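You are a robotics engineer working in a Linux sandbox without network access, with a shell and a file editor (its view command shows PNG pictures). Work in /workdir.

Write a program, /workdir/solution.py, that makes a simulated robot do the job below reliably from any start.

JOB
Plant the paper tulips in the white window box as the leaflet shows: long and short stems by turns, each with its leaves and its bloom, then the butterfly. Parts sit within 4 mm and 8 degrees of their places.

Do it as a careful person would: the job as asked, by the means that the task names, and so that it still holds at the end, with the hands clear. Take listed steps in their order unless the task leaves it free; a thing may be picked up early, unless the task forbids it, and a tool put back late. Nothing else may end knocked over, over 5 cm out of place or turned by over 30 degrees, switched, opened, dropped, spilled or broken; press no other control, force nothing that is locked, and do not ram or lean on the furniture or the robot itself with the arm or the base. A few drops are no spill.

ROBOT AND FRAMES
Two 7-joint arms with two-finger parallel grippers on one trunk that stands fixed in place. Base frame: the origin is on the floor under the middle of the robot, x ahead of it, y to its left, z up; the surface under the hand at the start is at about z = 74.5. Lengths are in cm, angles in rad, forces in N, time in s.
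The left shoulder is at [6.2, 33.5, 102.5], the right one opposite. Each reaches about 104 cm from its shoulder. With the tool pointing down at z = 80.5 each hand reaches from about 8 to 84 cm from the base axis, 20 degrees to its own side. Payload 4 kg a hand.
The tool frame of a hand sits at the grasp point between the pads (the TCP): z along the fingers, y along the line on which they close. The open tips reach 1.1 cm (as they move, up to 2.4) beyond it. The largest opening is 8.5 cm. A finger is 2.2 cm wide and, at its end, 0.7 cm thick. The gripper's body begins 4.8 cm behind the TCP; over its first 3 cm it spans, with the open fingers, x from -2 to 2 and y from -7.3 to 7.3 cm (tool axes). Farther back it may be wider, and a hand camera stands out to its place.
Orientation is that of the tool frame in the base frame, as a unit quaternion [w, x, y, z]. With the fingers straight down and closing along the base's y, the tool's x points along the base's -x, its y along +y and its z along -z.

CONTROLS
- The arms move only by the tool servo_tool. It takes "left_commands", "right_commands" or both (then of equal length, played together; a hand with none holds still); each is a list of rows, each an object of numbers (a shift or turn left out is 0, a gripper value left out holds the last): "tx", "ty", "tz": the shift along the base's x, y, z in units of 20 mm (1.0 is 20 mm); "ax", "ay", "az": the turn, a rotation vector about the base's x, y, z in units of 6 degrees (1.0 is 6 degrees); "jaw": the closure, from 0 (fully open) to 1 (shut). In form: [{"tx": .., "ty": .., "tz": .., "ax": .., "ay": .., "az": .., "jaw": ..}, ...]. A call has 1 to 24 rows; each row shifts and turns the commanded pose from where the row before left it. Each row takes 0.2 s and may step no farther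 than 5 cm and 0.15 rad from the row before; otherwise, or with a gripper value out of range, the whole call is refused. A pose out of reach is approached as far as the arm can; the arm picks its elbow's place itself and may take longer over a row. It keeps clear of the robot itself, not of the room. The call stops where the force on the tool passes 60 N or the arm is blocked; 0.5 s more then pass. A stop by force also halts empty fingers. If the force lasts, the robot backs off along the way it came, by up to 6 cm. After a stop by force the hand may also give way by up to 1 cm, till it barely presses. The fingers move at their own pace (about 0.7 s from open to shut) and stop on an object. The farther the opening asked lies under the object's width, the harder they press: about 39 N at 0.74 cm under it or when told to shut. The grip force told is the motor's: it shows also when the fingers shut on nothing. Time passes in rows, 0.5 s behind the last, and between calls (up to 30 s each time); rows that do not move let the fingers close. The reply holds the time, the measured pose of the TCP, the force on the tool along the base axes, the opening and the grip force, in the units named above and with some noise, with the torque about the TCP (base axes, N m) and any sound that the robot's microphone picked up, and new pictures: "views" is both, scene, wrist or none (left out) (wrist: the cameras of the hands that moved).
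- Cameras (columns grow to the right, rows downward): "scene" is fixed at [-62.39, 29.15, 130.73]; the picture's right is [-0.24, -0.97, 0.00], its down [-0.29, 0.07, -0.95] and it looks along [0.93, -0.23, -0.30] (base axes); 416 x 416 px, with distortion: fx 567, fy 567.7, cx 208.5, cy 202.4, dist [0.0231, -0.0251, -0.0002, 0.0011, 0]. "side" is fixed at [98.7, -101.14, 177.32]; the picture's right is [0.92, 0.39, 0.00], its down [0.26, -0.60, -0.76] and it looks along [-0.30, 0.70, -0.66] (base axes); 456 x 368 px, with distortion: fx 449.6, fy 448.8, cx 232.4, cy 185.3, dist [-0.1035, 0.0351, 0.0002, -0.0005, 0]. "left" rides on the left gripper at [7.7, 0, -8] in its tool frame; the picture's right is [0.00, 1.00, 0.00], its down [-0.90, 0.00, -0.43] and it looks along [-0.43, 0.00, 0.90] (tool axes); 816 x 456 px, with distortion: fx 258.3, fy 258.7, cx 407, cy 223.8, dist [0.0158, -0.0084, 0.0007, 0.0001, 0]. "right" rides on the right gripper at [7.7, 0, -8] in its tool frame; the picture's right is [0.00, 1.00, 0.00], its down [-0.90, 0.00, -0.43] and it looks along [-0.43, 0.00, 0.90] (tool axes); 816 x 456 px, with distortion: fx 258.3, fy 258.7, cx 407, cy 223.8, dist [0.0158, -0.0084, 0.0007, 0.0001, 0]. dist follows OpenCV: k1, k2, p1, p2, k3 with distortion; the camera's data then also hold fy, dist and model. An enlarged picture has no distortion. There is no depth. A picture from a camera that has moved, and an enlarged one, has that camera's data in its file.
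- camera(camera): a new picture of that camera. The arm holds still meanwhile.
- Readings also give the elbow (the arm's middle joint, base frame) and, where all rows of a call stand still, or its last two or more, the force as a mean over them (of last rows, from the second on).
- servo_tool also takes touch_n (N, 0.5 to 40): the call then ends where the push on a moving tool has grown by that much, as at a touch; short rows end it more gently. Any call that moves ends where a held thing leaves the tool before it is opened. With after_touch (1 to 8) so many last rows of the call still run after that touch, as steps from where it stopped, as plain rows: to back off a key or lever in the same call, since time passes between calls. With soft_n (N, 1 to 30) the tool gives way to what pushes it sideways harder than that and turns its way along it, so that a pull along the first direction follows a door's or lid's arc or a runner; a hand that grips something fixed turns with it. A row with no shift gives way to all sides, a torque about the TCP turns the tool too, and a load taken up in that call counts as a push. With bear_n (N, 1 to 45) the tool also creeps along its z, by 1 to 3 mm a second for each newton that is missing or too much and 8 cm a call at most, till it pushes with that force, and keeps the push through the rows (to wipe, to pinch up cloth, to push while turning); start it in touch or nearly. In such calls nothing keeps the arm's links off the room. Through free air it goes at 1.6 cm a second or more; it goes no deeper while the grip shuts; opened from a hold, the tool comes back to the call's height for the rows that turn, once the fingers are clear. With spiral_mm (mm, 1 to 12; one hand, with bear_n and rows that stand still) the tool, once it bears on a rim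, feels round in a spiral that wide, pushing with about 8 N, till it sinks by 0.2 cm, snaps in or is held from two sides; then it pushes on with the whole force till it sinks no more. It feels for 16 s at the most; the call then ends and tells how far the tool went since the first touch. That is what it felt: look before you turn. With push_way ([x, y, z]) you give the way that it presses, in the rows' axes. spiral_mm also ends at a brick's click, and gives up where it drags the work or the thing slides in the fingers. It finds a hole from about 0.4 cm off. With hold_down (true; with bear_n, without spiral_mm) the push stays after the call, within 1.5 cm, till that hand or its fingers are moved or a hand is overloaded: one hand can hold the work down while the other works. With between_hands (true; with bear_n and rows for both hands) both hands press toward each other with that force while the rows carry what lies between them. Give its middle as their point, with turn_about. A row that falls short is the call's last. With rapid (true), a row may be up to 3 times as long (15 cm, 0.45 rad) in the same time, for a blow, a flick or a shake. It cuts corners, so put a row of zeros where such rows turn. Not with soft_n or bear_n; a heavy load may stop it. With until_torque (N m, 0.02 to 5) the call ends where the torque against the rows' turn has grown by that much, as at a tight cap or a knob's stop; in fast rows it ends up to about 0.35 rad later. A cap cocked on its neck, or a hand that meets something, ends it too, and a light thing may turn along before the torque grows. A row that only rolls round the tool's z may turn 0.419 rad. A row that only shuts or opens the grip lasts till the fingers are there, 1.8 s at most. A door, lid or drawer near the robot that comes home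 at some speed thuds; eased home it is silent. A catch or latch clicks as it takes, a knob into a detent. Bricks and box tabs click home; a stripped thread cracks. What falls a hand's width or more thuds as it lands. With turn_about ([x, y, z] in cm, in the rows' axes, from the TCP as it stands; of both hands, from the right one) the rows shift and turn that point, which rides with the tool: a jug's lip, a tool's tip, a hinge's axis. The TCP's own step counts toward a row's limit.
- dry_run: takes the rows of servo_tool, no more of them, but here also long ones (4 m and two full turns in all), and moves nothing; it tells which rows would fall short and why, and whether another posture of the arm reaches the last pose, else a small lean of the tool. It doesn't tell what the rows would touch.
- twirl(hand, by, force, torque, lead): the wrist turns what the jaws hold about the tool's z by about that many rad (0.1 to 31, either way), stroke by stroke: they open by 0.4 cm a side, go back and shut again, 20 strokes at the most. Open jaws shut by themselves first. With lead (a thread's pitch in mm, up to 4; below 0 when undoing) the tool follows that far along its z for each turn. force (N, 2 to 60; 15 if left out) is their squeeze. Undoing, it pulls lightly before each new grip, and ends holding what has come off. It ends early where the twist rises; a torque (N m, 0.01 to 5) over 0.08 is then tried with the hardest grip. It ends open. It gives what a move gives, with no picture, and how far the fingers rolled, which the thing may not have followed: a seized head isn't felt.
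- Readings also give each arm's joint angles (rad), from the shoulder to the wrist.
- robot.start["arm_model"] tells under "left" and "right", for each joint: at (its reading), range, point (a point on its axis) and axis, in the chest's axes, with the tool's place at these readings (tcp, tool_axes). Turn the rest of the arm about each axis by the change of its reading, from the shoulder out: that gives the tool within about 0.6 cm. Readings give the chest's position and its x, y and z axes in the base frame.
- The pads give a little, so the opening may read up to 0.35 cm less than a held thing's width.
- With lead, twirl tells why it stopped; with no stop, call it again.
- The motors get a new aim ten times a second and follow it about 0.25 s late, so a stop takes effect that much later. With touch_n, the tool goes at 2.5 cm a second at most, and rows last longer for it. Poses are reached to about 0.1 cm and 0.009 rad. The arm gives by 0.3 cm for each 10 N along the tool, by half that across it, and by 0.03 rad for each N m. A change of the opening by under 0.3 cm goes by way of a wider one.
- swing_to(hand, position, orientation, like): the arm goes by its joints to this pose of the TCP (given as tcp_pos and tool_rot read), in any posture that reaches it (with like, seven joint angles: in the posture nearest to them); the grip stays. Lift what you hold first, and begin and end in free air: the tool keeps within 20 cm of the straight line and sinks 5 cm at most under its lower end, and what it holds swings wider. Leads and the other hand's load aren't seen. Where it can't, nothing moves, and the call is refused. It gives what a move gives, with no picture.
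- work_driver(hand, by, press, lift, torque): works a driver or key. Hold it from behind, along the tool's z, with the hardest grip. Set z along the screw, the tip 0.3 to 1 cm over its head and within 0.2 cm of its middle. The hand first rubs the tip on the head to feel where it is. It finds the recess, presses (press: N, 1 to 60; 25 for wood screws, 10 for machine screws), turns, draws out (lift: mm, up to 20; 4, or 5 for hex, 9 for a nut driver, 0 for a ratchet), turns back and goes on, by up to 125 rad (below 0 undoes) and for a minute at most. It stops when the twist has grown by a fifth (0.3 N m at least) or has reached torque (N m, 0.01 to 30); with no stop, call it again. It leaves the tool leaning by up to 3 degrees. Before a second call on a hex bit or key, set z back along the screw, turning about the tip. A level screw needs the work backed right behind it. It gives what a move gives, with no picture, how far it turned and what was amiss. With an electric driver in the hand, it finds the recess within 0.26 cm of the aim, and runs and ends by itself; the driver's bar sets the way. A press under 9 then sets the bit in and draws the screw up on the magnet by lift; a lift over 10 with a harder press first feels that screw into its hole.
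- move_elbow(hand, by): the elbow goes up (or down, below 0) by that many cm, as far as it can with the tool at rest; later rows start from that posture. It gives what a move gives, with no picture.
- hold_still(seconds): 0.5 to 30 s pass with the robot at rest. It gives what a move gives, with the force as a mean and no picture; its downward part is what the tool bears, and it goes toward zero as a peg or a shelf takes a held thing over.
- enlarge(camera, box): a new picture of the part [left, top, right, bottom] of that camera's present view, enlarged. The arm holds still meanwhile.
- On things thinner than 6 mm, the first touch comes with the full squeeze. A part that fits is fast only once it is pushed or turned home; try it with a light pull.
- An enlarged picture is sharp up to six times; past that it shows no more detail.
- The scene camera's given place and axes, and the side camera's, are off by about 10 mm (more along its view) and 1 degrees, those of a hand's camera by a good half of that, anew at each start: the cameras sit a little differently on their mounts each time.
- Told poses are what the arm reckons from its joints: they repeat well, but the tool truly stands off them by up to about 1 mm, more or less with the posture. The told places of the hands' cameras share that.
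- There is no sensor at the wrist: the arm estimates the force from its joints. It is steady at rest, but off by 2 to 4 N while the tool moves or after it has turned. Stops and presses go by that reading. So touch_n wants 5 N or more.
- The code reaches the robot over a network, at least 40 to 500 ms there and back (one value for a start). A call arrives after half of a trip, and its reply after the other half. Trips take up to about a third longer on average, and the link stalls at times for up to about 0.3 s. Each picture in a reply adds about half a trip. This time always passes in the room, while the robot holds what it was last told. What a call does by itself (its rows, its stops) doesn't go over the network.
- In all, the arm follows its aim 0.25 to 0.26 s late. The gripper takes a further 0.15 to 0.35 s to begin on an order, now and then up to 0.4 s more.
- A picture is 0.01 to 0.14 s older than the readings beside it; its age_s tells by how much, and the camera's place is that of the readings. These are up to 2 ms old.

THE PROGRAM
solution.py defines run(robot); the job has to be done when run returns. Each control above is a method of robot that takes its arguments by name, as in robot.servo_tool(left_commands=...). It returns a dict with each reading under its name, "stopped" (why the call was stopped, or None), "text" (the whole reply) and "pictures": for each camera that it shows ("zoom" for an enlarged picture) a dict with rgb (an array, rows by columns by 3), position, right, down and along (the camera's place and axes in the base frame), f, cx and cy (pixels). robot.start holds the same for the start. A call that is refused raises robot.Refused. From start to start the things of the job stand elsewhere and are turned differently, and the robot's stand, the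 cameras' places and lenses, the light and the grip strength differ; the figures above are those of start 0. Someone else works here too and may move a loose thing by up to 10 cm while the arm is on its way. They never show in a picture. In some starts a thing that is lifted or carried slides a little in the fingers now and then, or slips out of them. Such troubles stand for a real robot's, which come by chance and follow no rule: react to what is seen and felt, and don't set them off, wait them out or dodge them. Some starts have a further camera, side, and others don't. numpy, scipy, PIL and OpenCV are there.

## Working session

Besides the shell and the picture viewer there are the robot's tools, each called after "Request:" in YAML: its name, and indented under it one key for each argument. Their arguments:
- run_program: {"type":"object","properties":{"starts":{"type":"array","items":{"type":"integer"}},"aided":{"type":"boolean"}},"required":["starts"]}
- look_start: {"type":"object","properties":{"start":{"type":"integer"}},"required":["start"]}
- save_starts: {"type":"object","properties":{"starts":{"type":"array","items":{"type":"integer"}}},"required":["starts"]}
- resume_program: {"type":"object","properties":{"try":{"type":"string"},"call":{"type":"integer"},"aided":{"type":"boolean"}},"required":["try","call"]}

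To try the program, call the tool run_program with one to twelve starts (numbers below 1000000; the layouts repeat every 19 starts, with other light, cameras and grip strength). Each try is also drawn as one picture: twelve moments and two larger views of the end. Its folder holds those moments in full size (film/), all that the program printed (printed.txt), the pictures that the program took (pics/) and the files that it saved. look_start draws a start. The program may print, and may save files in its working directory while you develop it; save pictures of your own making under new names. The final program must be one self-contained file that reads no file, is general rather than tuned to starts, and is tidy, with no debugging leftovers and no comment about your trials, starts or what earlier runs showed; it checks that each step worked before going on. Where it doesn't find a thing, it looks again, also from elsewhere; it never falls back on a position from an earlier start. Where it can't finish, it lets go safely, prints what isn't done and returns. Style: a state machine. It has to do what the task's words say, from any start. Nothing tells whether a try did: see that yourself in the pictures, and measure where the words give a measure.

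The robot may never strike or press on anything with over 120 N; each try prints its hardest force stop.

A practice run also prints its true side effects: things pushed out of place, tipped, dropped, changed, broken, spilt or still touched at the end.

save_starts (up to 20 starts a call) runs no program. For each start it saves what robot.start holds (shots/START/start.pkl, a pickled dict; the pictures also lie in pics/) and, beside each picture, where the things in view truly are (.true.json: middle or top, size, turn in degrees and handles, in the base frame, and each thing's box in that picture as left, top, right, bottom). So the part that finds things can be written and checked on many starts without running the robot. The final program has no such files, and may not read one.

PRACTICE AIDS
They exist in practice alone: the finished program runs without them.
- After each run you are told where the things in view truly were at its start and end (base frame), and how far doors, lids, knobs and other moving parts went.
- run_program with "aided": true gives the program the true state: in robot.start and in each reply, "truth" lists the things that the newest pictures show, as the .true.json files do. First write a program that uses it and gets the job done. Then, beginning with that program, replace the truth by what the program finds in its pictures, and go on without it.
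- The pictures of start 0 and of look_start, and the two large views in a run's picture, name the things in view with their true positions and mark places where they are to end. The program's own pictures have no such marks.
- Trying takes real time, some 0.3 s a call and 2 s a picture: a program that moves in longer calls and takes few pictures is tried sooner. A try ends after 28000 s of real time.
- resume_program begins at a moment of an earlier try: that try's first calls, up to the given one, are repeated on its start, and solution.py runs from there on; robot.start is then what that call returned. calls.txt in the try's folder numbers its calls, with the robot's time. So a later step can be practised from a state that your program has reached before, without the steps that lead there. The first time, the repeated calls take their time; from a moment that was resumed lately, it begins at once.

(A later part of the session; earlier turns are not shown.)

Request:
run_program:
  starts: [1,2,3,6,17,18]
  aided: true

```text
start 1: the program ran to its end; ended at 1720 s after 832 calls; force stops 0; side effects: none; picture: runs/017_start1/film.png
truly, at the start (base frame, cm): long paper stem middle [46.1, 14.3, 83.4], turned -45.0 degrees; paper leaf pair middle [76.4, -22.6, 78.9], turned 120.0 degrees; red paper tulip middle [64.5, -16.1, 77.9], turned -45.0 degrees; short paper stem middle [39.1, 7.2, 81.9], turned -45.0 degrees; paper leaf pair middle [91.3, -28.8, 78.9], turned 164.0 degrees; yellow paper tulip middle [44.5, 1.6, 77.9], turned 143.0 degrees; long paper stem middle [49.7, 17.9, 83.4], turned -45.0 degrees; paper leaf pair middle [78.3, 1.3, 78.9], turned -131.0 degrees; pink paper tulip middle [61.5, -21.4, 77.9], turned 99.0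 degrees; short paper stem middle [42.6, 10.8, 81.9], turned -45.0 degrees; paper leaf pair middle [86.3, -17.5, 78.9], turned 149.0 degrees; purple paper tulip middle [55.0, 0.6, 77.9], turned -87.0 degrees; long paper stem middle [53.2, 21.4, 83.4], turned -45.0 degrees; paper leaf pair middle [99.8, -7.2, 78.9], turned 172.0 degrees; orange paper tulip middle [57.9, -14.2, 77.9], turned 161.0 degrees; blue butterfly pick middle [72.1, 7.2, 75.9], turned -158.0 degrees
truly, at the end (base frame, cm): long paper stem middle [60.4, 9.0, 84.4], turned -42.0 degrees; paper leaf pair middle [60.5, 9.1, 83.4], turned 169.0 degrees; red paper tulip middle [60.1, 9.1, 92.9], turned 51.0 degrees; short paper stem middle [64.5, 5.1, 82.9], turned -46.0 degrees; paper leaf pair middle [68.4, 1.2, 83.4], turned 135.0 degrees; yellow paper tulip middle [64.5, 5.1, 89.9], turned 134.0 degrees; long paper stem middle [68.4, 1.2, 84.4], turned -61.0 degrees; paper leaf pair middle [72.3, -2.7, 83.4], turned -45.0 degrees; pink paper tulip middle [68.4, 1.2, 92.9], turned 135.0 degrees; short paper stem middle [72.3, -2.7, 82.9], turned -73.0 degrees; paper leaf pair middle [64.5, 5.2, 83.4], turned 135.0 degrees; purple paper tulip middle [72.3, -2.6, 89.9], turned -45.0 degrees; long paper stem middle [76.2, -6.6, 84.4], turned -39.0 degrees; paper leaf pair middle [76.1, -6.6, 83.4], turned 135.0 degrees; orange paper tulip middle [76.2, -6.5, 92.9], turned 44.0 degrees; blue butterfly pick middle [79.8, -10.9, 82.3], turned -44.0 degrees
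Not done: long stem at hole 1, leaf pair at hole 1, red bloom at hole 1

start 2: the program ran to its end; ended at 2627 s after 1015 calls; force stops 0; side effects: tulip purple on the floor; picture: runs/017_start2/film.png
truly, at the start (base frame, cm): long paper stem middle [42.6, 17.9, 83.4], turned -45.0 degrees; paper leaf pair middle [84.1, -31.7, 78.0], turned -46.0 degrees; red paper tulip middle [58.5, -16.2, 77.9], turned -176.0 degrees; short paper stem middle [35.5, 10.8, 81.9], turned -45.0 degrees; paper leaf pair middle [73.3, -29.7, 78.9], turned 47.0 degrees; yellow paper tulip middle [53.1, 5.0, 77.9], turned -73.0 degrees; long paper stem middle [46.1, 21.4, 83.4], turned -45.0 degrees; paper leaf pair middle [90.7, -22.6, 78.9], turned 69.0 degrees; pink paper tulip middle [67.2, -22.8, 77.9], turned -83.0 degrees; short paper stem middle [39.1, 14.3, 81.9], turned -45.0 degrees; paper leaf pair middle [73.3, -16.3, 78.9], turned 67.0 degrees; purple paper tulip middle [49.3, -4.9, 77.9], turned -68.0 degrees; long paper stem middle [49.7, 24.9, 83.4], turned -45.0 degrees; paper leaf pair middle [91.8, -13.0, 78.9], turned -62.0 degrees; orange paper tulip middle [62.7, -8.3, 77.9], turned 29.0 degrees; blue butterfly pick middle [52.6, 36.5, 75.8], turned -123.0 degrees
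truly, at the end (base frame, cm): long paper stem middle [59.5, 4.2, 85.2], turned -68.0 degrees; paper leaf pair middle [76.4, -24.8, 77.5], turned -15.0 degrees; red paper tulip middle [74.4, -26.3, 77.5], turned -113.0 degrees; short paper stem middle [62.2, -0.5, 83.6], turned -42.0 degrees; paper leaf pair middle [57.3, -15.7, 76.6], turned 175.0 degrees; yellow paper tulip middle [45.4, 9.4, 77.9], turned -48.0 degrees; long paper stem middle [55.2, 30.5, 78.4], turned 108.0 degrees; paper leaf pair middle [65.9, 16.4, 77.2], turned 52.0 degrees; pink paper tulip middle [53.7, -1.3, 77.1], turned 34.0 degrees; short paper stem middle [68.3, -9.8, 83.5], turned -68.0 degrees; paper leaf pair middle [62.2, -0.5, 84.1], turned 37.0 degrees; purple paper tulip middle [32.7, -30.4, 1.7], turned -98.0 degrees; long paper stem middle [58.0, 2.3, 75.9], turned 29.0 degrees; paper leaf pair middle [61.4, -13.1, 76.6], turned 137.0 degrees; orange paper tulip middle [58.8, -10.1, 77.1], turned 26.0 degrees; blue butterfly pick middle [52.5, 36.7, 75.7], turned -123.0 degrees
y", line 736, in play
    self.read(self.robot.servo_tool(**{f"{self.side}_commands": rows[first:first + 24]}, **options))
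              ~~~~~~~~~~~~~~~~~~~~~^^^^^^^^^^^^^^^^^^^^^^^^^^^^^^^^^^^^^^^^^^^^^^^^^^^^^^^^^^^^^^^^
  File "solution.py", line 2397, in f
    if s.t>LIMIT: raise RuntimeError('dev time limit')
                  ^^^^^^^^^^^^^^^^^^^^^^^^^^^^^^^^^^^^
RuntimeError: dev time limit

start 3: the program ran to its end; ended at 2601 s after 885 calls; force stops 0; side effects: leaves on the floor; stem is still touched; picture: runs/017_start3/film.png
truly, at the start (base frame, cm): long paper stem middle [57.8, 12.5, 83.4], turned -90.0 degrees; paper leaf pair middle [56.7, -41.0, 78.9], turned -178.0 degrees; red paper tulip middle [53.3, -23.1, 77.9], turned -71.0 degrees; short paper stem middle [47.7, 12.5, 81.9], turned -90.0 degrees; paper leaf pair middle [64.8, -35.4, 78.9], turned 101.0 degrees; yellow paper tulip middle [54.6, 3.8, 77.9], turned 155.0 degrees; long paper stem middle [62.7, 12.5, 83.4], turned -90.0 degrees; paper leaf pair middle [42.5, -49.0, 78.9], turned -167.0 degrees; pink paper tulip middle [43.5, -30.1, 77.9], turned -76.0 degrees; short paper stem middle [52.7, 12.5, 81.9], turned -90.0 degrees; paper leaf pair middle [42.9, -17.1, 78.9], turned 20.0 degrees; purple paper tulip middle [52.5, -7.6, 77.9], turned 134.0 degrees; long paper stem middle [67.7, 12.5, 83.4], turned -90.0 degrees; paper leaf pair middle [68.5, -47.2, 78.9], turned -19.0 degrees; orange paper tulip middle [54.9, -14.9, 77.9], turned -166.0 degrees; blue butterfly pick middle [56.4, 16.5, 75.9], turned 94.0 degrees
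truly, at the end (base frame, cm): long paper stem middle [66.6, -33.3, 84.4], turned -122.0 degrees; paper leaf pair middle [52.7, -34.9, 77.5], turned 32.0 degrees; red paper tulip middle [53.3, -23.1, 77.9], turned -71.0 degrees; short paper stem middle [57.7, 12.4, 81.9], turned -78.0 degrees; paper leaf pair middle [66.6, -33.3, 83.4], turned 82.0 degrees; yellow paper tulip middle [53.4, -0.2, 77.1], turned 49.0 degrees; long paper stem middle [66.2, -11.6, 84.4], turned -55.0 degrees; paper leaf pair middle [67.6, -35.6, 81.8], turned -8.0 degrees; pink paper tulip middle [43.5, -30.1, 77.9], turned -76.0 degrees; short paper stem middle [66.5, -27.8, 82.9], turned -78.0 degrees; paper leaf pair middle [88.2, 26.7, 1.2], turned -171.0 degrees; purple paper tulip middle [52.5, -7.6, 77.9], turned 135.0 degrees; long paper stem middle [66.3, -22.4, 84.4], turned -84.0 degrees; paper leaf pair middle [55.8, 6.6, 78.9], turned -63.0 degrees; orange paper tulip middle [54.9, -14.9, 77.9], turned -166.0 degrees; blue butterfly pick middle [65.9, -18.4, 80.9], turned -59.0 degrees
y", line 736, in play
    self.read(self.robot.servo_tool(**{f"{self.side}_commands": rows[first:first + 24]}, **options))
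              ~~~~~~~~~~~~~~~~~~~~~^^^^^^^^^^^^^^^^^^^^^^^^^^^^^^^^^^^^^^^^^^^^^^^^^^^^^^^^^^^^^^^^
  File "solution.py", line 2397, in f
    if s.t>LIMIT: raise RuntimeError('dev time limit')
                  ^^^^^^^^^^^^^^^^^^^^^^^^^^^^^^^^^^^^
RuntimeError: dev time limit

start 6: the program ran to its end; ended at 2024 s after 816 calls; force stops 0; side effects: none; picture: runs/017_start6/film.png
truly, at the start (base frame, cm): long paper stem middle [46.1, 7.2, 83.4], turned -45.0 degrees; paper leaf pair middle [73.4, -41.0, 78.9], turned 55.0 degrees; red paper tulip middle [68.0, -23.5, 77.9], turned -87.0 degrees; short paper stem middle [39.1, 0.2, 81.9], turned -45.0 degrees; paper leaf pair middle [88.1, -37.9, 78.9], turned 26.0 degrees; yellow paper tulip middle [46.5, -8.1, 77.9], turned 110.0 degrees; long paper stem middle [49.7, 10.8, 83.4], turned -45.0 degrees; paper leaf pair middle [75.4, -28.9, 78.9], turned 164.0 degrees; pink paper tulip middle [70.0, -33.7, 77.9], turned -63.0 degrees; short paper stem middle [42.6, 3.7, 81.9], turned -45.0 degrees; paper leaf pair middle [82.6, -47.4, 78.0], turned -38.0 degrees; purple paper tulip middle [56.0, -6.9, 77.9], turned -27.0 degrees; long paper stem middle [53.2, 14.3, 83.4], turned -45.0 degrees; paper leaf pair middle [63.5, -14.4, 78.9], turned 21.0 degrees; orange paper tulip middle [56.5, -23.3, 77.9], turned 156.0 degrees; blue butterfly pick middle [42.9, 11.6, 75.9], turned 125.0 degrees
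truly, at the end (base frame, cm): long paper stem middle [60.6, 1.9, 84.4], turned -37.0 degrees; paper leaf pair middle [72.3, -9.7, 83.4], turned 135.0 degrees; red paper tulip middle [60.7, 1.9, 92.9], turned -135.0 degrees; short paper stem middle [72.3, -9.7, 82.9], turned -58.0 degrees; paper leaf pair middle [76.2, -13.6, 83.4], turned 134.0 degrees; yellow paper tulip middle [64.5, -2.0, 89.9], turned 41.0 degrees; long paper stem middle [68.4, -5.8, 84.4], turned -45.0 degrees; paper leaf pair middle [68.4, -5.8, 83.4], turned 135.0 degrees; pink paper tulip middle [68.4, -5.8, 92.9], turned -45.0 degrees; short paper stem middle [64.5, -1.9, 82.9], turned -40.0 degrees; paper leaf pair middle [60.6, 1.9, 83.4], turned -45.0 degrees; purple paper tulip middle [72.3, -9.7, 89.9], turned -45.0 degrees; long paper stem middle [76.2, -13.7, 84.4], turned -34.0 degrees; paper leaf pair middle [64.5, -1.8, 83.4], turned -45.0 degrees; orange paper tulip middle [76.2, -13.7, 92.9], turned 135.0 degrees; blue butterfly pick middle [79.8, -18.0, 82.3], turned -44.0 degrees
Not done: short stem at hole 4

start 17: the program ran to its end; ended at 1153 s after 549 calls; force stops 0; side effects: none; picture: runs/017_start17/film.png
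truly, at the start (base frame, cm): long paper stem middle [46.1, 7.2, 83.4], turned -45.0 degrees; paper leaf pair middle [82.0, -41.7, 78.9], turned 38.0 degrees; red paper tulip middle [61.2, -28.2, 77.9], turned 176.0 degrees; short paper stem middle [39.1, 0.2, 81.9], turned -45.0 degrees; paper leaf pair middle [75.5, -43.8, 78.9], turned 27.0 degrees; yellow paper tulip middle [52.8, -2.3, 77.9], turned -49.0 degrees; long paper stem middle [49.7, 10.8, 83.4], turned -45.0 degrees; paper leaf pair middle [90.4, -31.6, 78.9], turned -171.0 degrees; pink paper tulip middle [72.4, -27.4, 77.9], turned 83.0 degrees; short paper stem middle [42.6, 3.7, 81.9], turned -45.0 degrees; paper leaf pair middle [90.2, -19.6, 78.9], turned 93.0 degrees; purple paper tulip middle [61.0, -10.9, 77.9], turned 47.0 degrees; long paper stem middle [53.2, 14.3, 83.4], turned -45.0 degrees; paper leaf pair middle [99.8, -19.7, 78.9], turned -51.0 degrees; orange paper tulip middle [63.9, -20.2, 77.9], turned 93.0 degrees; blue butterfly pick middle [46.8, 18.8, 75.5], turned 162.0 degrees
truly, at the end (base frame, cm): long paper stem middle [76.2, -13.6, 84.4], turned -53.0 degrees; paper leaf pair middle [68.4, -5.8, 83.4], turned 135.0 degrees; red paper tulip middle [60.7, 2.0, 92.9], turned 134.0 degrees; short paper stem middle [72.3, -9.7, 82.9], turned -46.0 degrees; paper leaf pair middle [64.5, -2.0, 83.4], turned 136.0 degrees; yellow paper tulip middle [64.5, -1.9, 89.9], turned -46.0 degrees; long paper stem middle [60.7, 1.9, 84.4], turned -41.0 degrees; paper leaf pair middle [76.2, -13.6, 83.4], turned 136.0 degrees; pink paper tulip middle [68.5, -5.8, 92.9], turned 44.0 degrees; short paper stem middle [64.5, -1.9, 82.9], turned -31.0 degrees; paper leaf pair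 middle [60.6, 1.9, 83.4], turned 135.0 degrees; purple paper tulip middle [72.3, -9.7, 89.9], turned 44.0 degrees; long paper stem middle [68.4, -5.9, 84.4], turned -54.0 degrees; paper leaf pair middle [72.3, -9.7, 83.4], turned -45.0 degrees; orange paper tulip middle [76.2, -13.5, 92.9], turned -45.0 degrees; blue butterfly pick middle [79.8, -18.0, 82.3], turned -45.0 degrees
The window box is planted.

start 18: the program ran to its end; ended at 1077 s after 514 calls; force stops 0; side effects: none; picture: runs/017_start18/film.png
truly, at the start (base frame, cm): long paper stem middle [37.7, 12.5, 83.4], turned -90.0 degrees; paper leaf pair middle [24.2, -46.4, 78.9], turned 41.0 degrees; red paper tulip middle [32.8, -21.7, 77.9], turned 177.0 degrees; short paper stem middle [27.7, 12.5, 81.9], turned -90.0 degrees; paper leaf pair middle [33.0, -37.9, 78.9], turned 97.0 degrees; yellow paper tulip middle [31.9, 5.4, 77.9], turned -135.0 degrees; long paper stem middle [42.7, 12.5, 83.4], turned -90.0 degrees; paper leaf pair middle [34.6, -30.5, 78.9], turned 174.0 degrees; pink paper tulip middle [29.3, -29.0, 77.9], turned -90.0 degrees; short paper stem middle [32.7, 12.5, 81.9], turned -90.0 degrees; paper leaf pair middle [34.3, -49.8, 78.9], turned 111.0 degrees; purple paper tulip middle [25.2, 1.8, 77.9], turned -7.0 degrees; long paper stem middle [47.7, 12.5, 83.4], turned -90.0 degrees; paper leaf pair middle [49.8, -41.1, 78.9], turned 146.0 degrees; orange paper tulip middle [29.3, -15.0, 77.9], turned -90.0 degrees; blue butterfly pick middle [33.5, -9.7, 75.9], turned 158.0 degrees
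truly, at the end (base frame, cm): long paper stem middle [44.3, -23.5, 84.4], turned -92.0 degrees; paper leaf pair middle [44.3, -12.5, 83.4], turned 89.0 degrees; red paper tulip middle [44.3, -1.5, 92.9], turned 180.0 degrees; short paper stem middle [44.3, -18.0, 82.9], turned -91.0 degrees; paper leaf pair middle [44.3, -23.5, 83.4], turned 90.0 degrees; yellow paper tulip middle [44.3, -7.0, 89.9], turned 1.0 degrees; long paper stem middle [44.3, -12.4, 84.4], turned -102.0 degrees; paper leaf pair middle [44.2, -18.0, 83.4], turned -86.0 degrees; pink paper tulip middle [44.2, -12.5, 92.9], turned 0.0 degrees; short paper stem middle [44.3, -7.0, 82.9], turned -99.0 degrees; paper leaf pair middle [44.2, -6.9, 83.4], turned 86.0 degrees; purple paper tulip middle [44.3, -18.0, 89.9], turned 0.0 degrees; long paper stem middle [44.2, -1.5, 84.4], turned -102.0 degrees; paper leaf pair middle [44.3, -1.5, 83.4], turned 94.0 degrees; orange paper tulip middle [44.3, -23.5, 92.9], turned -180.0 degrees; blue butterfly pick middle [43.7, -29.2, 82.3], turned -91.0 degrees
The window box is planted.
```

```bash
cd /workdir && cat brief.sh; cut -c1-190 runs/017_start2/log.txt | grep -v '^   stop\|^   sound' | head -250
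```

```text
#!/bin/bash
# only the unusual lines of a run's log
for d in "$@"; do echo "== $d"; grep -v "^   held\|^   stop.*changed by as much\| aim \| grasp width\| push_home release\|verify grasp\|bring aim goal\|cost [01]\.\| release 1 \[array(\[0\.[01]\| lift \| take_arm\| approach" $d/log.txt | cut -c1-${W:-170}; done
5 66s survey missing [] kit [57.06 12.58 75.4 ] -44.97 cam [ 0.47  0.27 -0.44] [ 0.5  -0.03  0.37] cpu 62
33 66s choose long stem [-14.   -6.5   8. ] cost 0.4 right w 1.0 tilt 14 az 105 up 1.00 cpu 5
34 98s verify grasp err [-0.03  0.   -0.02] tilt 0.1/0 yaw -43/-45.0 
35 104s grasp width 1.00 
   held 41 44/0 0.79 foot [0.01 0.05 0.61] rot [-0.3  1.8 -0.2] err [-0.04 -0.06 -0.61] tilt 1.8/0 yaw -43/-45.0
41 110s bring aim goal tilt 14 az 104 
   held 44 42/1 0.81 foot [-0.02  0.05 -0.01] rot [-0.  -0.1 -0. ] err [ 0.04 -0.    0.  ] tilt 0.2/0 yaw -45/-47.0
42 110s aim mouth [0.1  0.04 3.5 ] 
48 123s push_home release left [0.1  0.07 0.01] f [ 0.3 -0.5  0.1] 
50 129s release 1 [array([0.01, 0.  ])] err [-0.04  0.08  0.  ] tilt 0.0/0 yaw -45/-46.0 
53 129s choose long stem [-14.    3.5   8. ] cost 0.4 right w 1.0 tilt 14 az 92 up 1.00 
54 132s verify grasp err [-0.04  0.06 -0.03] tilt 0.2/0 yaw -50/-45.0 
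55 139s grasp width 1.00 
   held 61 36/4 0.75 foot [-0.   -0.07 -0.  ] rot [-0.1 -0.  -0. ] err [ 0.    0.06 -0.02] tilt 0.2/0 yaw -50/-45.0
61 149s bring aim goal tilt 14 az 89 
   held 64 44/0 0.81 foot [ 0.06 -0.05  0.01] rot [-0.2  0.2  0. ] err [-0.01  0.04 -0.04] tilt 0.3/0 yaw -45/-40.0
62 150s aim mouth [0.1  0.03 3.5 ] 
70 165s push_home release left [0.14 0.09 0.  ] f [0.9 0.2 0.4] 
72 170s release 1 [array([0., 0.])] err [-0.16  0.01 -0.  ] tilt 0.0/1 yaw -45/-40.0 
75 170s choose long stem [-14.   -1.5   8. ] cost 0.4 right w 1.0 tilt 14 az 93 up 1.00 
76 173s verify grasp err [ 0.01  0.02 -0.03] tilt 0.1/0 yaw -46/-45.0 
77 178s grasp width 1.00 
   held 83 51/0 0.89 foot [0.05 0.01 0.79] rot [-0.1  2.4 -0.2] err [-0.03 -0.04 -0.83] tilt 2.4/0 yaw -46/-45.0
83 191s bring aim goal tilt 14 az 89 
   held 87 43/0 0.80 foot [ 0.02  0.06 -0.01] rot [-0.   0.2 -0. ] err [-0.04 -0.02 -0.  ] tilt 0.2/0 yaw -45/-44.0
85 192s aim mouth [ 0.06 -0.01  3.5 ] 
90 203s push_home release left [ 0.1   0.   -0.01] f [-0.9  0.3  0.4] 
92 207s release 1 [array([0.01, 0.  ])] err [-0.07  0.03 -0.02] tilt 0.0/0 yaw -45/-44.0 
95 207s choose short stem [-14.  -16.5   6.5] cost 0.4 right w 1.0 tilt 0 az -16 up 1.00 
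96 212s verify grasp err [0.   0.01 0.03] tilt 0.1/0 yaw -43/-45.0 
97 220s grasp width 1.00 
   held 104 64/3 1.00 foot [-0.18  0.06  0.57] rot [-0.1  1.6 -0.2] err [ 0.05 -0.33 -0.55] tilt 1.5/0 yaw -43/-45.0
104 226s bring aim goal tilt 0 az -7 
   held 107 55/0 0.85 foot [0.01 0.05 0.01] rot [ 0.3  0.  -0. ] err [0.03 0.06 0.06] tilt 0.1/0 yaw -45/-47.0
105 227s aim mouth [0.03 0.   3.5 ] 
109 237s push_home release left [0.03 0.04 0.01] f [-1.6 -0.6  0.6] 
111 242s release 1 [array([0.01, 0.  ])] err [-0.05 -0.01  0.  ] tilt 0.0/0 yaw -45/-48.0 
114 242s choose short stem [-14.  -11.5   6.5] cost 0.6 right w 1.0 tilt 15 az 40 up 1.00 
115 248s verify grasp err [-0.06  0.06  0.01] tilt 0.1/0 yaw -48/-45.0 
116 254s grasp width 1.00 
   held 122 46/0 0.94 foot [0.1  0.04 0.64] rot [-0.4  2.6 -0.2] err [-0.08  0.03 -0.59] tilt 2.6/0 yaw -48/-45.0
122 264s bring aim goal tilt 15 az 29 
   held 125 36/0 0.78 foot [ 0.02  0.05 -0.01] rot [-0.1  0.2 -0. ] err [0.   0.   0.01] tilt 0.3/0 yaw -60/-57.0
123 265s aim mouth [ 0.04 -0.11  3.5 ] 
127 275s push_home release left [ 0.08 -0.07  0.01] f [-1.2  0.7  0.3] 
129 280s release 1 [array([0.01, 0.  ])] err [0.03 0.02 0.  ] tilt 0.0/0 yaw -60/-56.0 
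132 280s choose leaf pair [42.6  6.4  2.8] cost 0.3 right w 2.55 tilt 41 az 73 up 1.00 
133 285s verify grasp err [-0.04  0.04  0.07] tilt 0.2/0 yaw 118/-62.0 
134 291s grasp width 2.56 
   held 141 82/4 0.99 foot [-0.02  0.03 -0.  ] rot [-0.1 -0.3 -0.4] err [ 0.05  0.06 -0.05] tilt 0.9/1 yaw 119/-61.0
141 299s bring aim goal tilt 42 az 90 
   FORCED DROP leaf pair [ 0.1 -2.7 23.9]
142 303s aim SETBACK the leaf pair has slipped out
PRINT aim: the leaf pair has slipped out
147 307s choose -> inspect [('leaf pair', array([ 0.1, -0. , 21.1]))] 
147 320s inspect missing [] 
154 320s choose leaf pair [48.6 -1.   2.8] cost 0.6 right w 2.55 tilt 41 az 23 up 1.00 
155 329s verify grasp err [-0.01  0.09  0.01] tilt 0.1/0 yaw -111/69.0 
156 336s grasp width 2.56 
   held 163 84/2 0.99 foot [-0.02 -0.    0.  ] rot [-0.2  0.  -0.1] err [-0.01 -0.01 -0.07] tilt 0.4/0 yaw -111/69.0
163 344s bring aim goal tilt 42 az 90 
   held 166 79/4 0.99 foot [0.01 0.03 0.03] rot [-0.2 -0.3 -0.1] err [ 0.03  0.07 -0.02] tilt 0.5/0 yaw -45/135.0
164 346s aim mouth [ 0.    0.   12.51] 
168 359s push_home release left [0.04 0.05 0.04] f [-0.5 -1.   0. ] 
171 363s release 1 [array([0.04, 0.  ])] err [ 0.06 -0.02  0.04] tilt 0.0/0 yaw -45/135.0 
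174 363s choose leaf pair [31.8 -9.   2.8] cost 0.8 right w 2.55 tilt 54 az 21 up 1.00 
175 368s verify grasp err [-0.05  0.06  0.02] tilt 0.2/0 yaw -113/67.0 
176 374s grasp width 2.56 
   held 183 75/6 0.99 foot [ 0.01 -0.03  0.01] rot [-0.  -0.1 -0.2] err [-0.03  0.05  0.01] tilt 0.5/0 yaw -113/67.0
183 382s bring aim goal tilt 55 az 89 
   held 186 70/4 0.95 foot [0.02 0.04 0.03] rot [-0.1 -0.4 -0.2] err [ 0.05  0.06 -0.07] tilt 0.3/1 yaw -45/135.0
184 383s aim mouth [0.   0.   9.51] 
192 398s push_home release left [ 0.01  0.08 -0.01] f [ 0.1 -0.1  0.4] 
195 403s release 1 [array([0.01, 0.31])] err [ 0.05 -0.01 -0.01] tilt 0.0/0 yaw -45/135.0 
198 403s choose leaf pair [ 41.3 -18.5   2.8] cost 1.0 right w 2.55 tilt 54 az 1 up 1.00 
199 407s verify grasp err [-0.09  0.08  0.05] tilt 0.1/0 yaw -133/47.0 
200 414s grasp width 2.56 
   held 207 74/6 0.99 foot [-0.02  0.01 -0.01] rot [-0.1 -0.2 -0.3] err [-0.03  0.05 -0.09] tilt 0.8/1 yaw -133/47.0
207 422s bring aim goal tilt 55 az 89 
   held 210 73/2 0.95 foot [0.02 0.08 0.03] rot [-0.2 -0.2 -0.2] err [ 0.06  0.07 -0.03] tilt 0.5/0 yaw -45/135.0
208 422s aim mouth [ 0.   0.  12.5] 
216 439s push_home release left [ 0.02  0.02 -0.02] f [ 0.9 -0.3  1.2] 
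219 443s release 1 [array([0.02, 0.4 ])] err [ 0.04  0.01 -0.02] tilt 0.0/0 yaw -45/134.0 
222 443s choose leaf pair [ 50.4 -12.2   2. ] cost 0.7 right w 2.55 tilt 55 az 89 up 1.00 
225 451s verify grasp err [0.03 0.07 0.08] tilt 0.1/0 yaw 134/-46.0 
226 457s grasp width 2.56 
   held 233 75/4 0.99 foot [-0.03 -0.03 -0.02] rot [-0.1 -0.3  0. ] err [ 0.01  0.12 -0.01] tilt 0.4/0 yaw 134/-47.0
233 466s bring aim goal tilt 55 az 90 
   held 236 71/5 0.95 foot [-0.01  0.03 -0.01] rot [-0.2 -0.3 -0.2] err [ 0.05  0.05 -0.  ] tilt 0.3/0 yaw 135/-45.0
234 467s aim mouth [0.   0.   9.51] 
240 480s push_home release left [-0.07  0.09 -0.04] f [ 0.4 -0.1  0.7] 
243 484s release 1 [array([0.04, 0.03])] err [ 0.03  0.02 -0.05] tilt 0.0/0 yaw 135/-45.0 
246 484s choose leaf pair [ -4.2 -10.1   1.4] cost 7.1 right w 0.7 tilt 23 az -24 up 0.09 cpu 29
247 518s verify grasp err [0.01 0.01 0.03] tilt 85.6/85 yaw 84/-88.0 
248 524s grasp width 0.76 
   held 254 48/23 0.72 foot [-0.06 -0.04 -0.08] rot [-0.7 -0.6  0.7] err [-0.02 -0.01  0.01] tilt 85.7/85 yaw 69/-110.0
254 541s bring aim stage [34.  -9.5  0. ] up 1.00 tilt 62 az 74 
   held 260 59/6 0.68 foot [-0.01 -0.09 -0.02] rot [ 0.5 -0.8  1.1] err [ 0.06  0.02 -0.03] tilt 1.7/1 yaw 42/-139.0
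262 550s release 1 [] err [ 0.03 -0.   -0.02] tilt 0.1/0 yaw 42/-138.0 
265 550s choose leaf pair [34.1 -9.4  2.8] cost 1.1 right w 2.55 tilt 41 az -2 up 1.00 
266 554s verify grasp err [-0.04 -0.    0.06] tilt 0.1/0 yaw 42/-138.0 
267 560s grasp width 2.56 
   held 274 83/2 0.99 foot [-0.01  0.01 -0.01] rot [-0.1 -0.1 -0.1] err [-0.08 -0.04 -0.04] tilt 0.4/0 yaw 42/-138.0
274 568s bring aim goal tilt 41 az 90 
   held 277 77/5 0.99 foot [0.02 0.01 0.03] rot [-0.1 -0.3 -0.2] err [ 0.04  0.04 -0.1 ] tilt 0.4/1 yaw 135/-45.0
275 569s aim mouth [ 0.    0.   12.49] 
279 580s push_home release left [ 0.01 -0.01  0.  ] f [-0.7  0.2  0.7] 
281 585s release 1 [array([0.  , 0.04])] err [ 0.03  0.03 -0.  ] tilt 0.0/0 yaw 135/-45.0 
284 585s choose yellow bloom [ 2.5 -8.2  2.5] cost 0.6 right w 3.55 tilt 44 az 62 up 1.00 
285 589s verify grasp err [ 0.01 -0.01  0.03] tilt 0.1/0 yaw 108/-72.0 
286 596s grasp width 3.52 
   held 294 67/0 1.00 foot [ 0.02  0.04 -0.  ] rot [-0.1 -0.  -0.2] err [-0.    0.01  0.08] tilt 0.2/0 yaw 109/-72.0
294 602s bring aim goal tilt 45 az 89 
   held 297 57/2 0.98 foot [0.01 0.06 0.01] rot [-0.  -0.1  0. ] err [0.05 0.04 0.02] tilt 0.4/0 yaw 135/-45.0
295 603s aim mouth [0.   0.   2.01] 
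300 614s push_home release left [0.02 0.12 0.08] f [-0.5  0.4  1.7] 
303 618s release 1 [array([0.08, 0.08])] err [-0.05  0.09  0.07] tilt 0.0/0 yaw 135/-45.0 
306 618s choose purple bloom [  6.8 -17.8   2.5] cost 0.6 right w 3.55 tilt 29 az 66 up 1.00 
307 620s verify grasp err [-0.02  0.04  0.04] tilt 0.0/0 yaw -69/-68.0 
308 626s grasp width 3.60 
   held 315 63/4 0.99 foot [ 0.01 -0.02 -0.  ] rot [0.2 0.2 0. ] err [-0.    0.05  0.05] tilt 0.3/0 yaw -68/-68.0
   FORCED DROP purple bloom [  6.5 -18.5  19.6]
315 635s bring SETBACK stopped on the way (forced drop)
PRINT bring: stopped on the way (forced drop)
321 639s choose -> inspect [('purple bloom', array([  6.8, -17.8,  18.5]))] 
321 677s inspect missing ['purple bloom'] 
337 677s choose -> hunt [] 
337 697s hunt missing ['purple bloom'] 
346 697s choose -> hunt [] 
346 727s hunt missing ['purple bloom'] 
357 727s choose -> hunt [] 
357 746s hunt missing ['purple bloom'] 
366 746s choose SETBACK no way to fetch a purple bloom
PRINT choose: no way to fetch a purple bloom
366 746s choose red bloom [ 21.3 -19.3   2.4] cost 1.8 right w 3.55 tilt 44 az 139 up 1.00 
368 757s verify grasp err [-0.04  0.03 -0.01] tilt 0.0/0 yaw -86/-176.0 
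369 763s grasp width 3.52 
   held 376 70/20 0.95 foot [-0.09  0.01  0.01] rot [ 0.3 -2.  -0.7] err [-0.09  0.02  0.06] tilt 2.2/1 yaw -86/-176.0
376 771s bring aim goal tilt 45 az 90 
   held 379 65/15 0.94 foot [-0.01  0.03  0.01] rot [ 0.3 -0.3  0. ] err [-0.05  0.04 -0.  ] tilt 0.7/1 yaw -135/135.0
377 772s aim mouth [ 0.   -0.    2.01] 
381 782s push_home release left [ 0.09  0.11 -0.02] f [-1.3  0.   1.7] 
384 786s release 1 [array([0.02, 0.02])] err [-0.14 -0.02 -0.02] tilt 0.0/0 yaw -135/135.0 
387 786s choose pink bloom [ 32.1 -17.9   2.5] cost 0.5 right w 3.55 tilt 44 az 52 up 1.00 
388 791s verify grasp err [-0.05  0.09  0.  ] tilt 0.3/0 yaw 98/-83.0 
389 797s grasp width 3.52 
   held 396 53/12 1.00 foot [ 0.04 -0.02 -0.  ] rot [-0.1  0.1  0. ] err [-0.    0.01  0.03] tilt 0.3/0 yaw 98/-83.0
   FORCED DROP pink bloom [15.3 -4.6 25.7]
396 810s bring SETBACK stopped on the way (forced drop)
PRINT bring: stopped on the way (forced drop)
402 814s choose -> inspect [('pink bloom', array([16.3, -4.4, 24.8]))] 
   refused 409 swing_to it found no way there; nothing moved
   refused 410 swing_to it found no way there; nothing moved
402 831s inspect missing ['purple bloom'] cpu 7
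412 831s choose -> hunt [] 
   noway 0 413
412 858s hunt missing ['purple bloom'] cpu 4
421 858s choose -> hunt [] 
421 905s hunt missing ['purple bloom'] cpu 4
436 905s choose -> hunt [] 
436 930s hunt missing ['purple bloom'] cpu 4
446 930s choose pink bloom [17.1 -6.5  2.6] cost 11.6 right w 3.55 tilt 45 az 118 up -1.00 cpu 5
447 941s verify grasp err [-0.06  0.06  0.03] tilt 179.2/180 yaw 164/74.0 
448 947s grasp width 3.48 
   held 454 62/16 0.97 foot [-0.04  0.12 -0.02] rot [ 0.1  0.2 -0.4] err [-0.1   0.08  0.03] tilt 179.5/179 yaw 164/74.0
454 962s bring aim stage [ -8.4 -10.6   2.5] up 0.05 tilt 48 az 1 
   held 460 66/11 0.97 foot [-0.02  0.09 -0.07] rot [ 0.3  0.3 -0.6] err [-0.04 -0.01  0.06] tilt 87.0/87 yaw -133/-50.0
462 972s release 1 [] err [-0.19  0.06 -0.14] tilt 87.3/87 yaw -134/-44.0 
465 972s choose -> inspect [('pink bloom', array([ -6. , -10.5,   1.5]))] 
465 987s inspect missing ['purple bloom'] 
473 987s choose -> hunt [] 
473 1008s hunt missing ['purple bloom'] cpu 3
483 1008s choose -> hunt [] 
483 1036s hunt missing ['purple bloom'] cpu 4
494 1036s choose -> hunt [] 
494 1058s hunt missing ['purple bloom'] cpu 3
503 1058s choose pink bloom [ -5.8 -10.5   1.9] cost 1.9 right w 3.55 tilt 40 az -179 up 0.08 
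504 1065s verify grasp err [-0.03 -0.05  0.05] tilt 87.3/87 yaw -134/-44.0 
505 1071s grasp width 3.56 
   held 511 64/1 1.00 foot [-0.02 -0.09  0.  ] rot [0.1 0.2 0.5] err [0.01 0.01 0.04] tilt 87.1/87 yaw -134/-59.0
   FORCED DROP pink bloom [ 8.5 -0.9 25.6]
511 1083s bring SETBACK stopped on the way (forced drop)
PRINT bring: stopped on the way (forced drop)
517 1087s choose -> inspect [('pink bloom', array([ 9.5, -1. , 24.5]))] 
517 1098s inspect missing ['purple bloom'] cpu 3
524 1098s choose -> hunt [] 
524 1120s hunt missing ['purple bloom'] 
533 1120s choose -> hunt [] 
533 1162s hunt missing ['purple bloom'] cpu 4
546 1162s choose -> hunt [] 
546 1183s hunt missing ['purple bloom'] cpu 6
555 1183s choose -> inspect [('leaf pair', array([ 5.5, -0. ,  7.4]))] 
555 1199s inspect missing ['purple bloom'] 
562 1199s choose -> hunt [] 
562 1219s hunt missing ['purple bloom'] 
571 1219s choose -> hunt [] 
571 1262s hunt missing ['purple bloom'] cpu 3
585 1262s choose -> hunt [] 
585 1284s hunt missing ['purple bloom'] cpu 4
594 1284s choose yellow bloom [ 5.5 -0.  14.5] cost 10.5 left w 3.55 tilt 0 az 0 CLEAR up 1.00 cpu 5
594 1339s take_arm  cpu 4
614 1345s verify choose err [ 0.15 -0.21 -0.02] tilt 0.0/1 yaw 134/-45.0 
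615 1345s choose -> inspect [('short stem', array([16.5, -0. ,  7.5]))] 
615 1355s inspect missing ['purple bloom'] 
622 1355s choose -> hunt [] 
622 1402s hunt missing ['purple bloom'] cpu 4
636 1402s choose -> hunt [] 
636 1430s hunt missing ['purple bloom'] cpu 4
650 1430s choose -> hunt [] 
650 1453s hunt missing ['purple bloom'] cpu 4
659 1453s choose yellow bloom [ 5.5 -0.  14.4] cost 7.5 left w 3.55 tilt 0 az 0 CLEAR up 1.00 cpu 4
660 1461s verify grasp err [ 0.15 -0.21  0.  ] tilt 0.0/1 yaw 134/-45.0 
661 1466s grasp width 3.64 
   held 668 68/6 0.94 foot [ 0.03 -0.01 -0.01] rot [ 0.2  0.3 -0. ] err [ 0.09  0.08 -0.01] tilt 0.3/1 yaw 134/-45.0
668 1475s bring aim stage [ -6.  -10.5   0. ] up 1.00 tilt 0 az -101 
   held 671 66/7 0.94 foot [ 0.06 -0.01 -0.03] rot [0.2 1.7 0.1] err [0.02 0.06 0.01] tilt 1.7/1 yaw 131/-49.0
673 1484s release 1 [] err [0.16 0.02 0.02] tilt 0.0/0 yaw 132/-48.0 
676 1484s choose leaf pair [11.   0.   7.3] cost 11.4 right w 0.7 tilt 61 az 128 CLEAR up 1.00 cpu 45
678 1523s verify grasp err [-0.06  0.11  0.05] tilt 0.0/0 yaw -6/174.0 
679 1530s grasp width 1.16 
   held 687 90/16 0.90 foot [0.24 1.31 0.79] rot [-12.3   2.1   0.4] err [-0.07  0.36 -0.1 ] tilt 29.2/28 yaw -8/172.0
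687 1542s bring aim stage [ 24.  -10.5   0. ] up 1.00 tilt 32 az 150 
   held 690 97/0 0.89 foot [ 0.09  0.13 -0.16] rot [-1.  -0.2 -0.7] err [-0.06  0.05 -0.21] tilt 1.1/1 yaw 12/-169.0
692 1551s release 1 [] err [-0.05  0.09 -0.01] tilt 0.1/0 yaw 11/-169.0 
695 1551s choose -> inspect [('long stem', array([22., -0.,  9.])), ('long stem', array([11. , -0. ,  9.1])), ('short stem', array([16.5, -0. ,  7.5])), ('leaf pair', array([16.5, -0. ,  7.2
695 1562s inspect missing ['long stem', 'short stem', 'purple bloom'] cpu 24
702 1562s choose -> hunt [] 
702 1632s hunt missing ['long stem', 'purple bloom'] cpu 15
716 1632s choose -> hunt [] 
716 1665s hunt missing ['long stem', 'purple bloom'] cpu 24
726 1665s choose -> hunt [] 
726 1706s hunt missing ['long stem', 'long stem', 'purple bloom'] cpu 20
735 1706s choose leaf pair [14.8  3.3  7.3] cost 5.5 right w 2.55 tilt 54 az 84 CLEAR up 1.00 cpu 15
736 1740s verify grasp err [ 0.02 -0.01  0.09] tilt 0.0/0 yaw 130/-51.0 
737 1747s grasp width 2.56 
   held 744 69/7 0.93 foot [-0.08 -0.01 -0.03] rot [-0.1 -0.5  0.1] err [ 0.03  0.01 -0.01] tilt 0.6/0 yaw 130/-50.0
744 1758s bring aim stage [ 34.  -10.5   0. ] up 1.00 tilt 55 az 86 
   held 747 75/3 0.99 foot [-0.06  0.01 -0.02] rot [-0.1 -0.5  0.1] err [ 0.05  0.02 -0.07] tilt 0.7/0 yaw 131/-49.0
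749 1767s release 1 [] err [ 0.05 -0.01  0.  ] tilt 0.0/0 yaw 132/-49.0 
752 1767s choose leaf pair [4.  4.4 7.3] cost 6.9 right w 0.7 tilt 61 az 115 CLEAR up 1.00 cpu 12
753 1783s verify grasp err [ 0.01  0.05 -0.03] tilt 0.3/0 yaw -121/59.0 
754 1790s grasp width 0.76 
   held 762 35/16 0.53 foot [-0.15 -0.1   0.06] rot [ 0.5 -1.6  0. ] err [-0.1   0.1  -0.14] tilt 1.4/1 yaw -121/58.0
762 1798s bring aim stage [ 1.  -9.5  0. ] up 1.00 tilt 62 az 100 
   held 766 None
   held 767 None
764 1799s aim SETBACK the leaf pair does not show in the fingers
PRINT aim: the leaf pair does not show in the fingers
768 1803s bring aim stage [ 1.  -9.5  0. ] up 1.00 tilt 62 az 100 
   held 771 None
```

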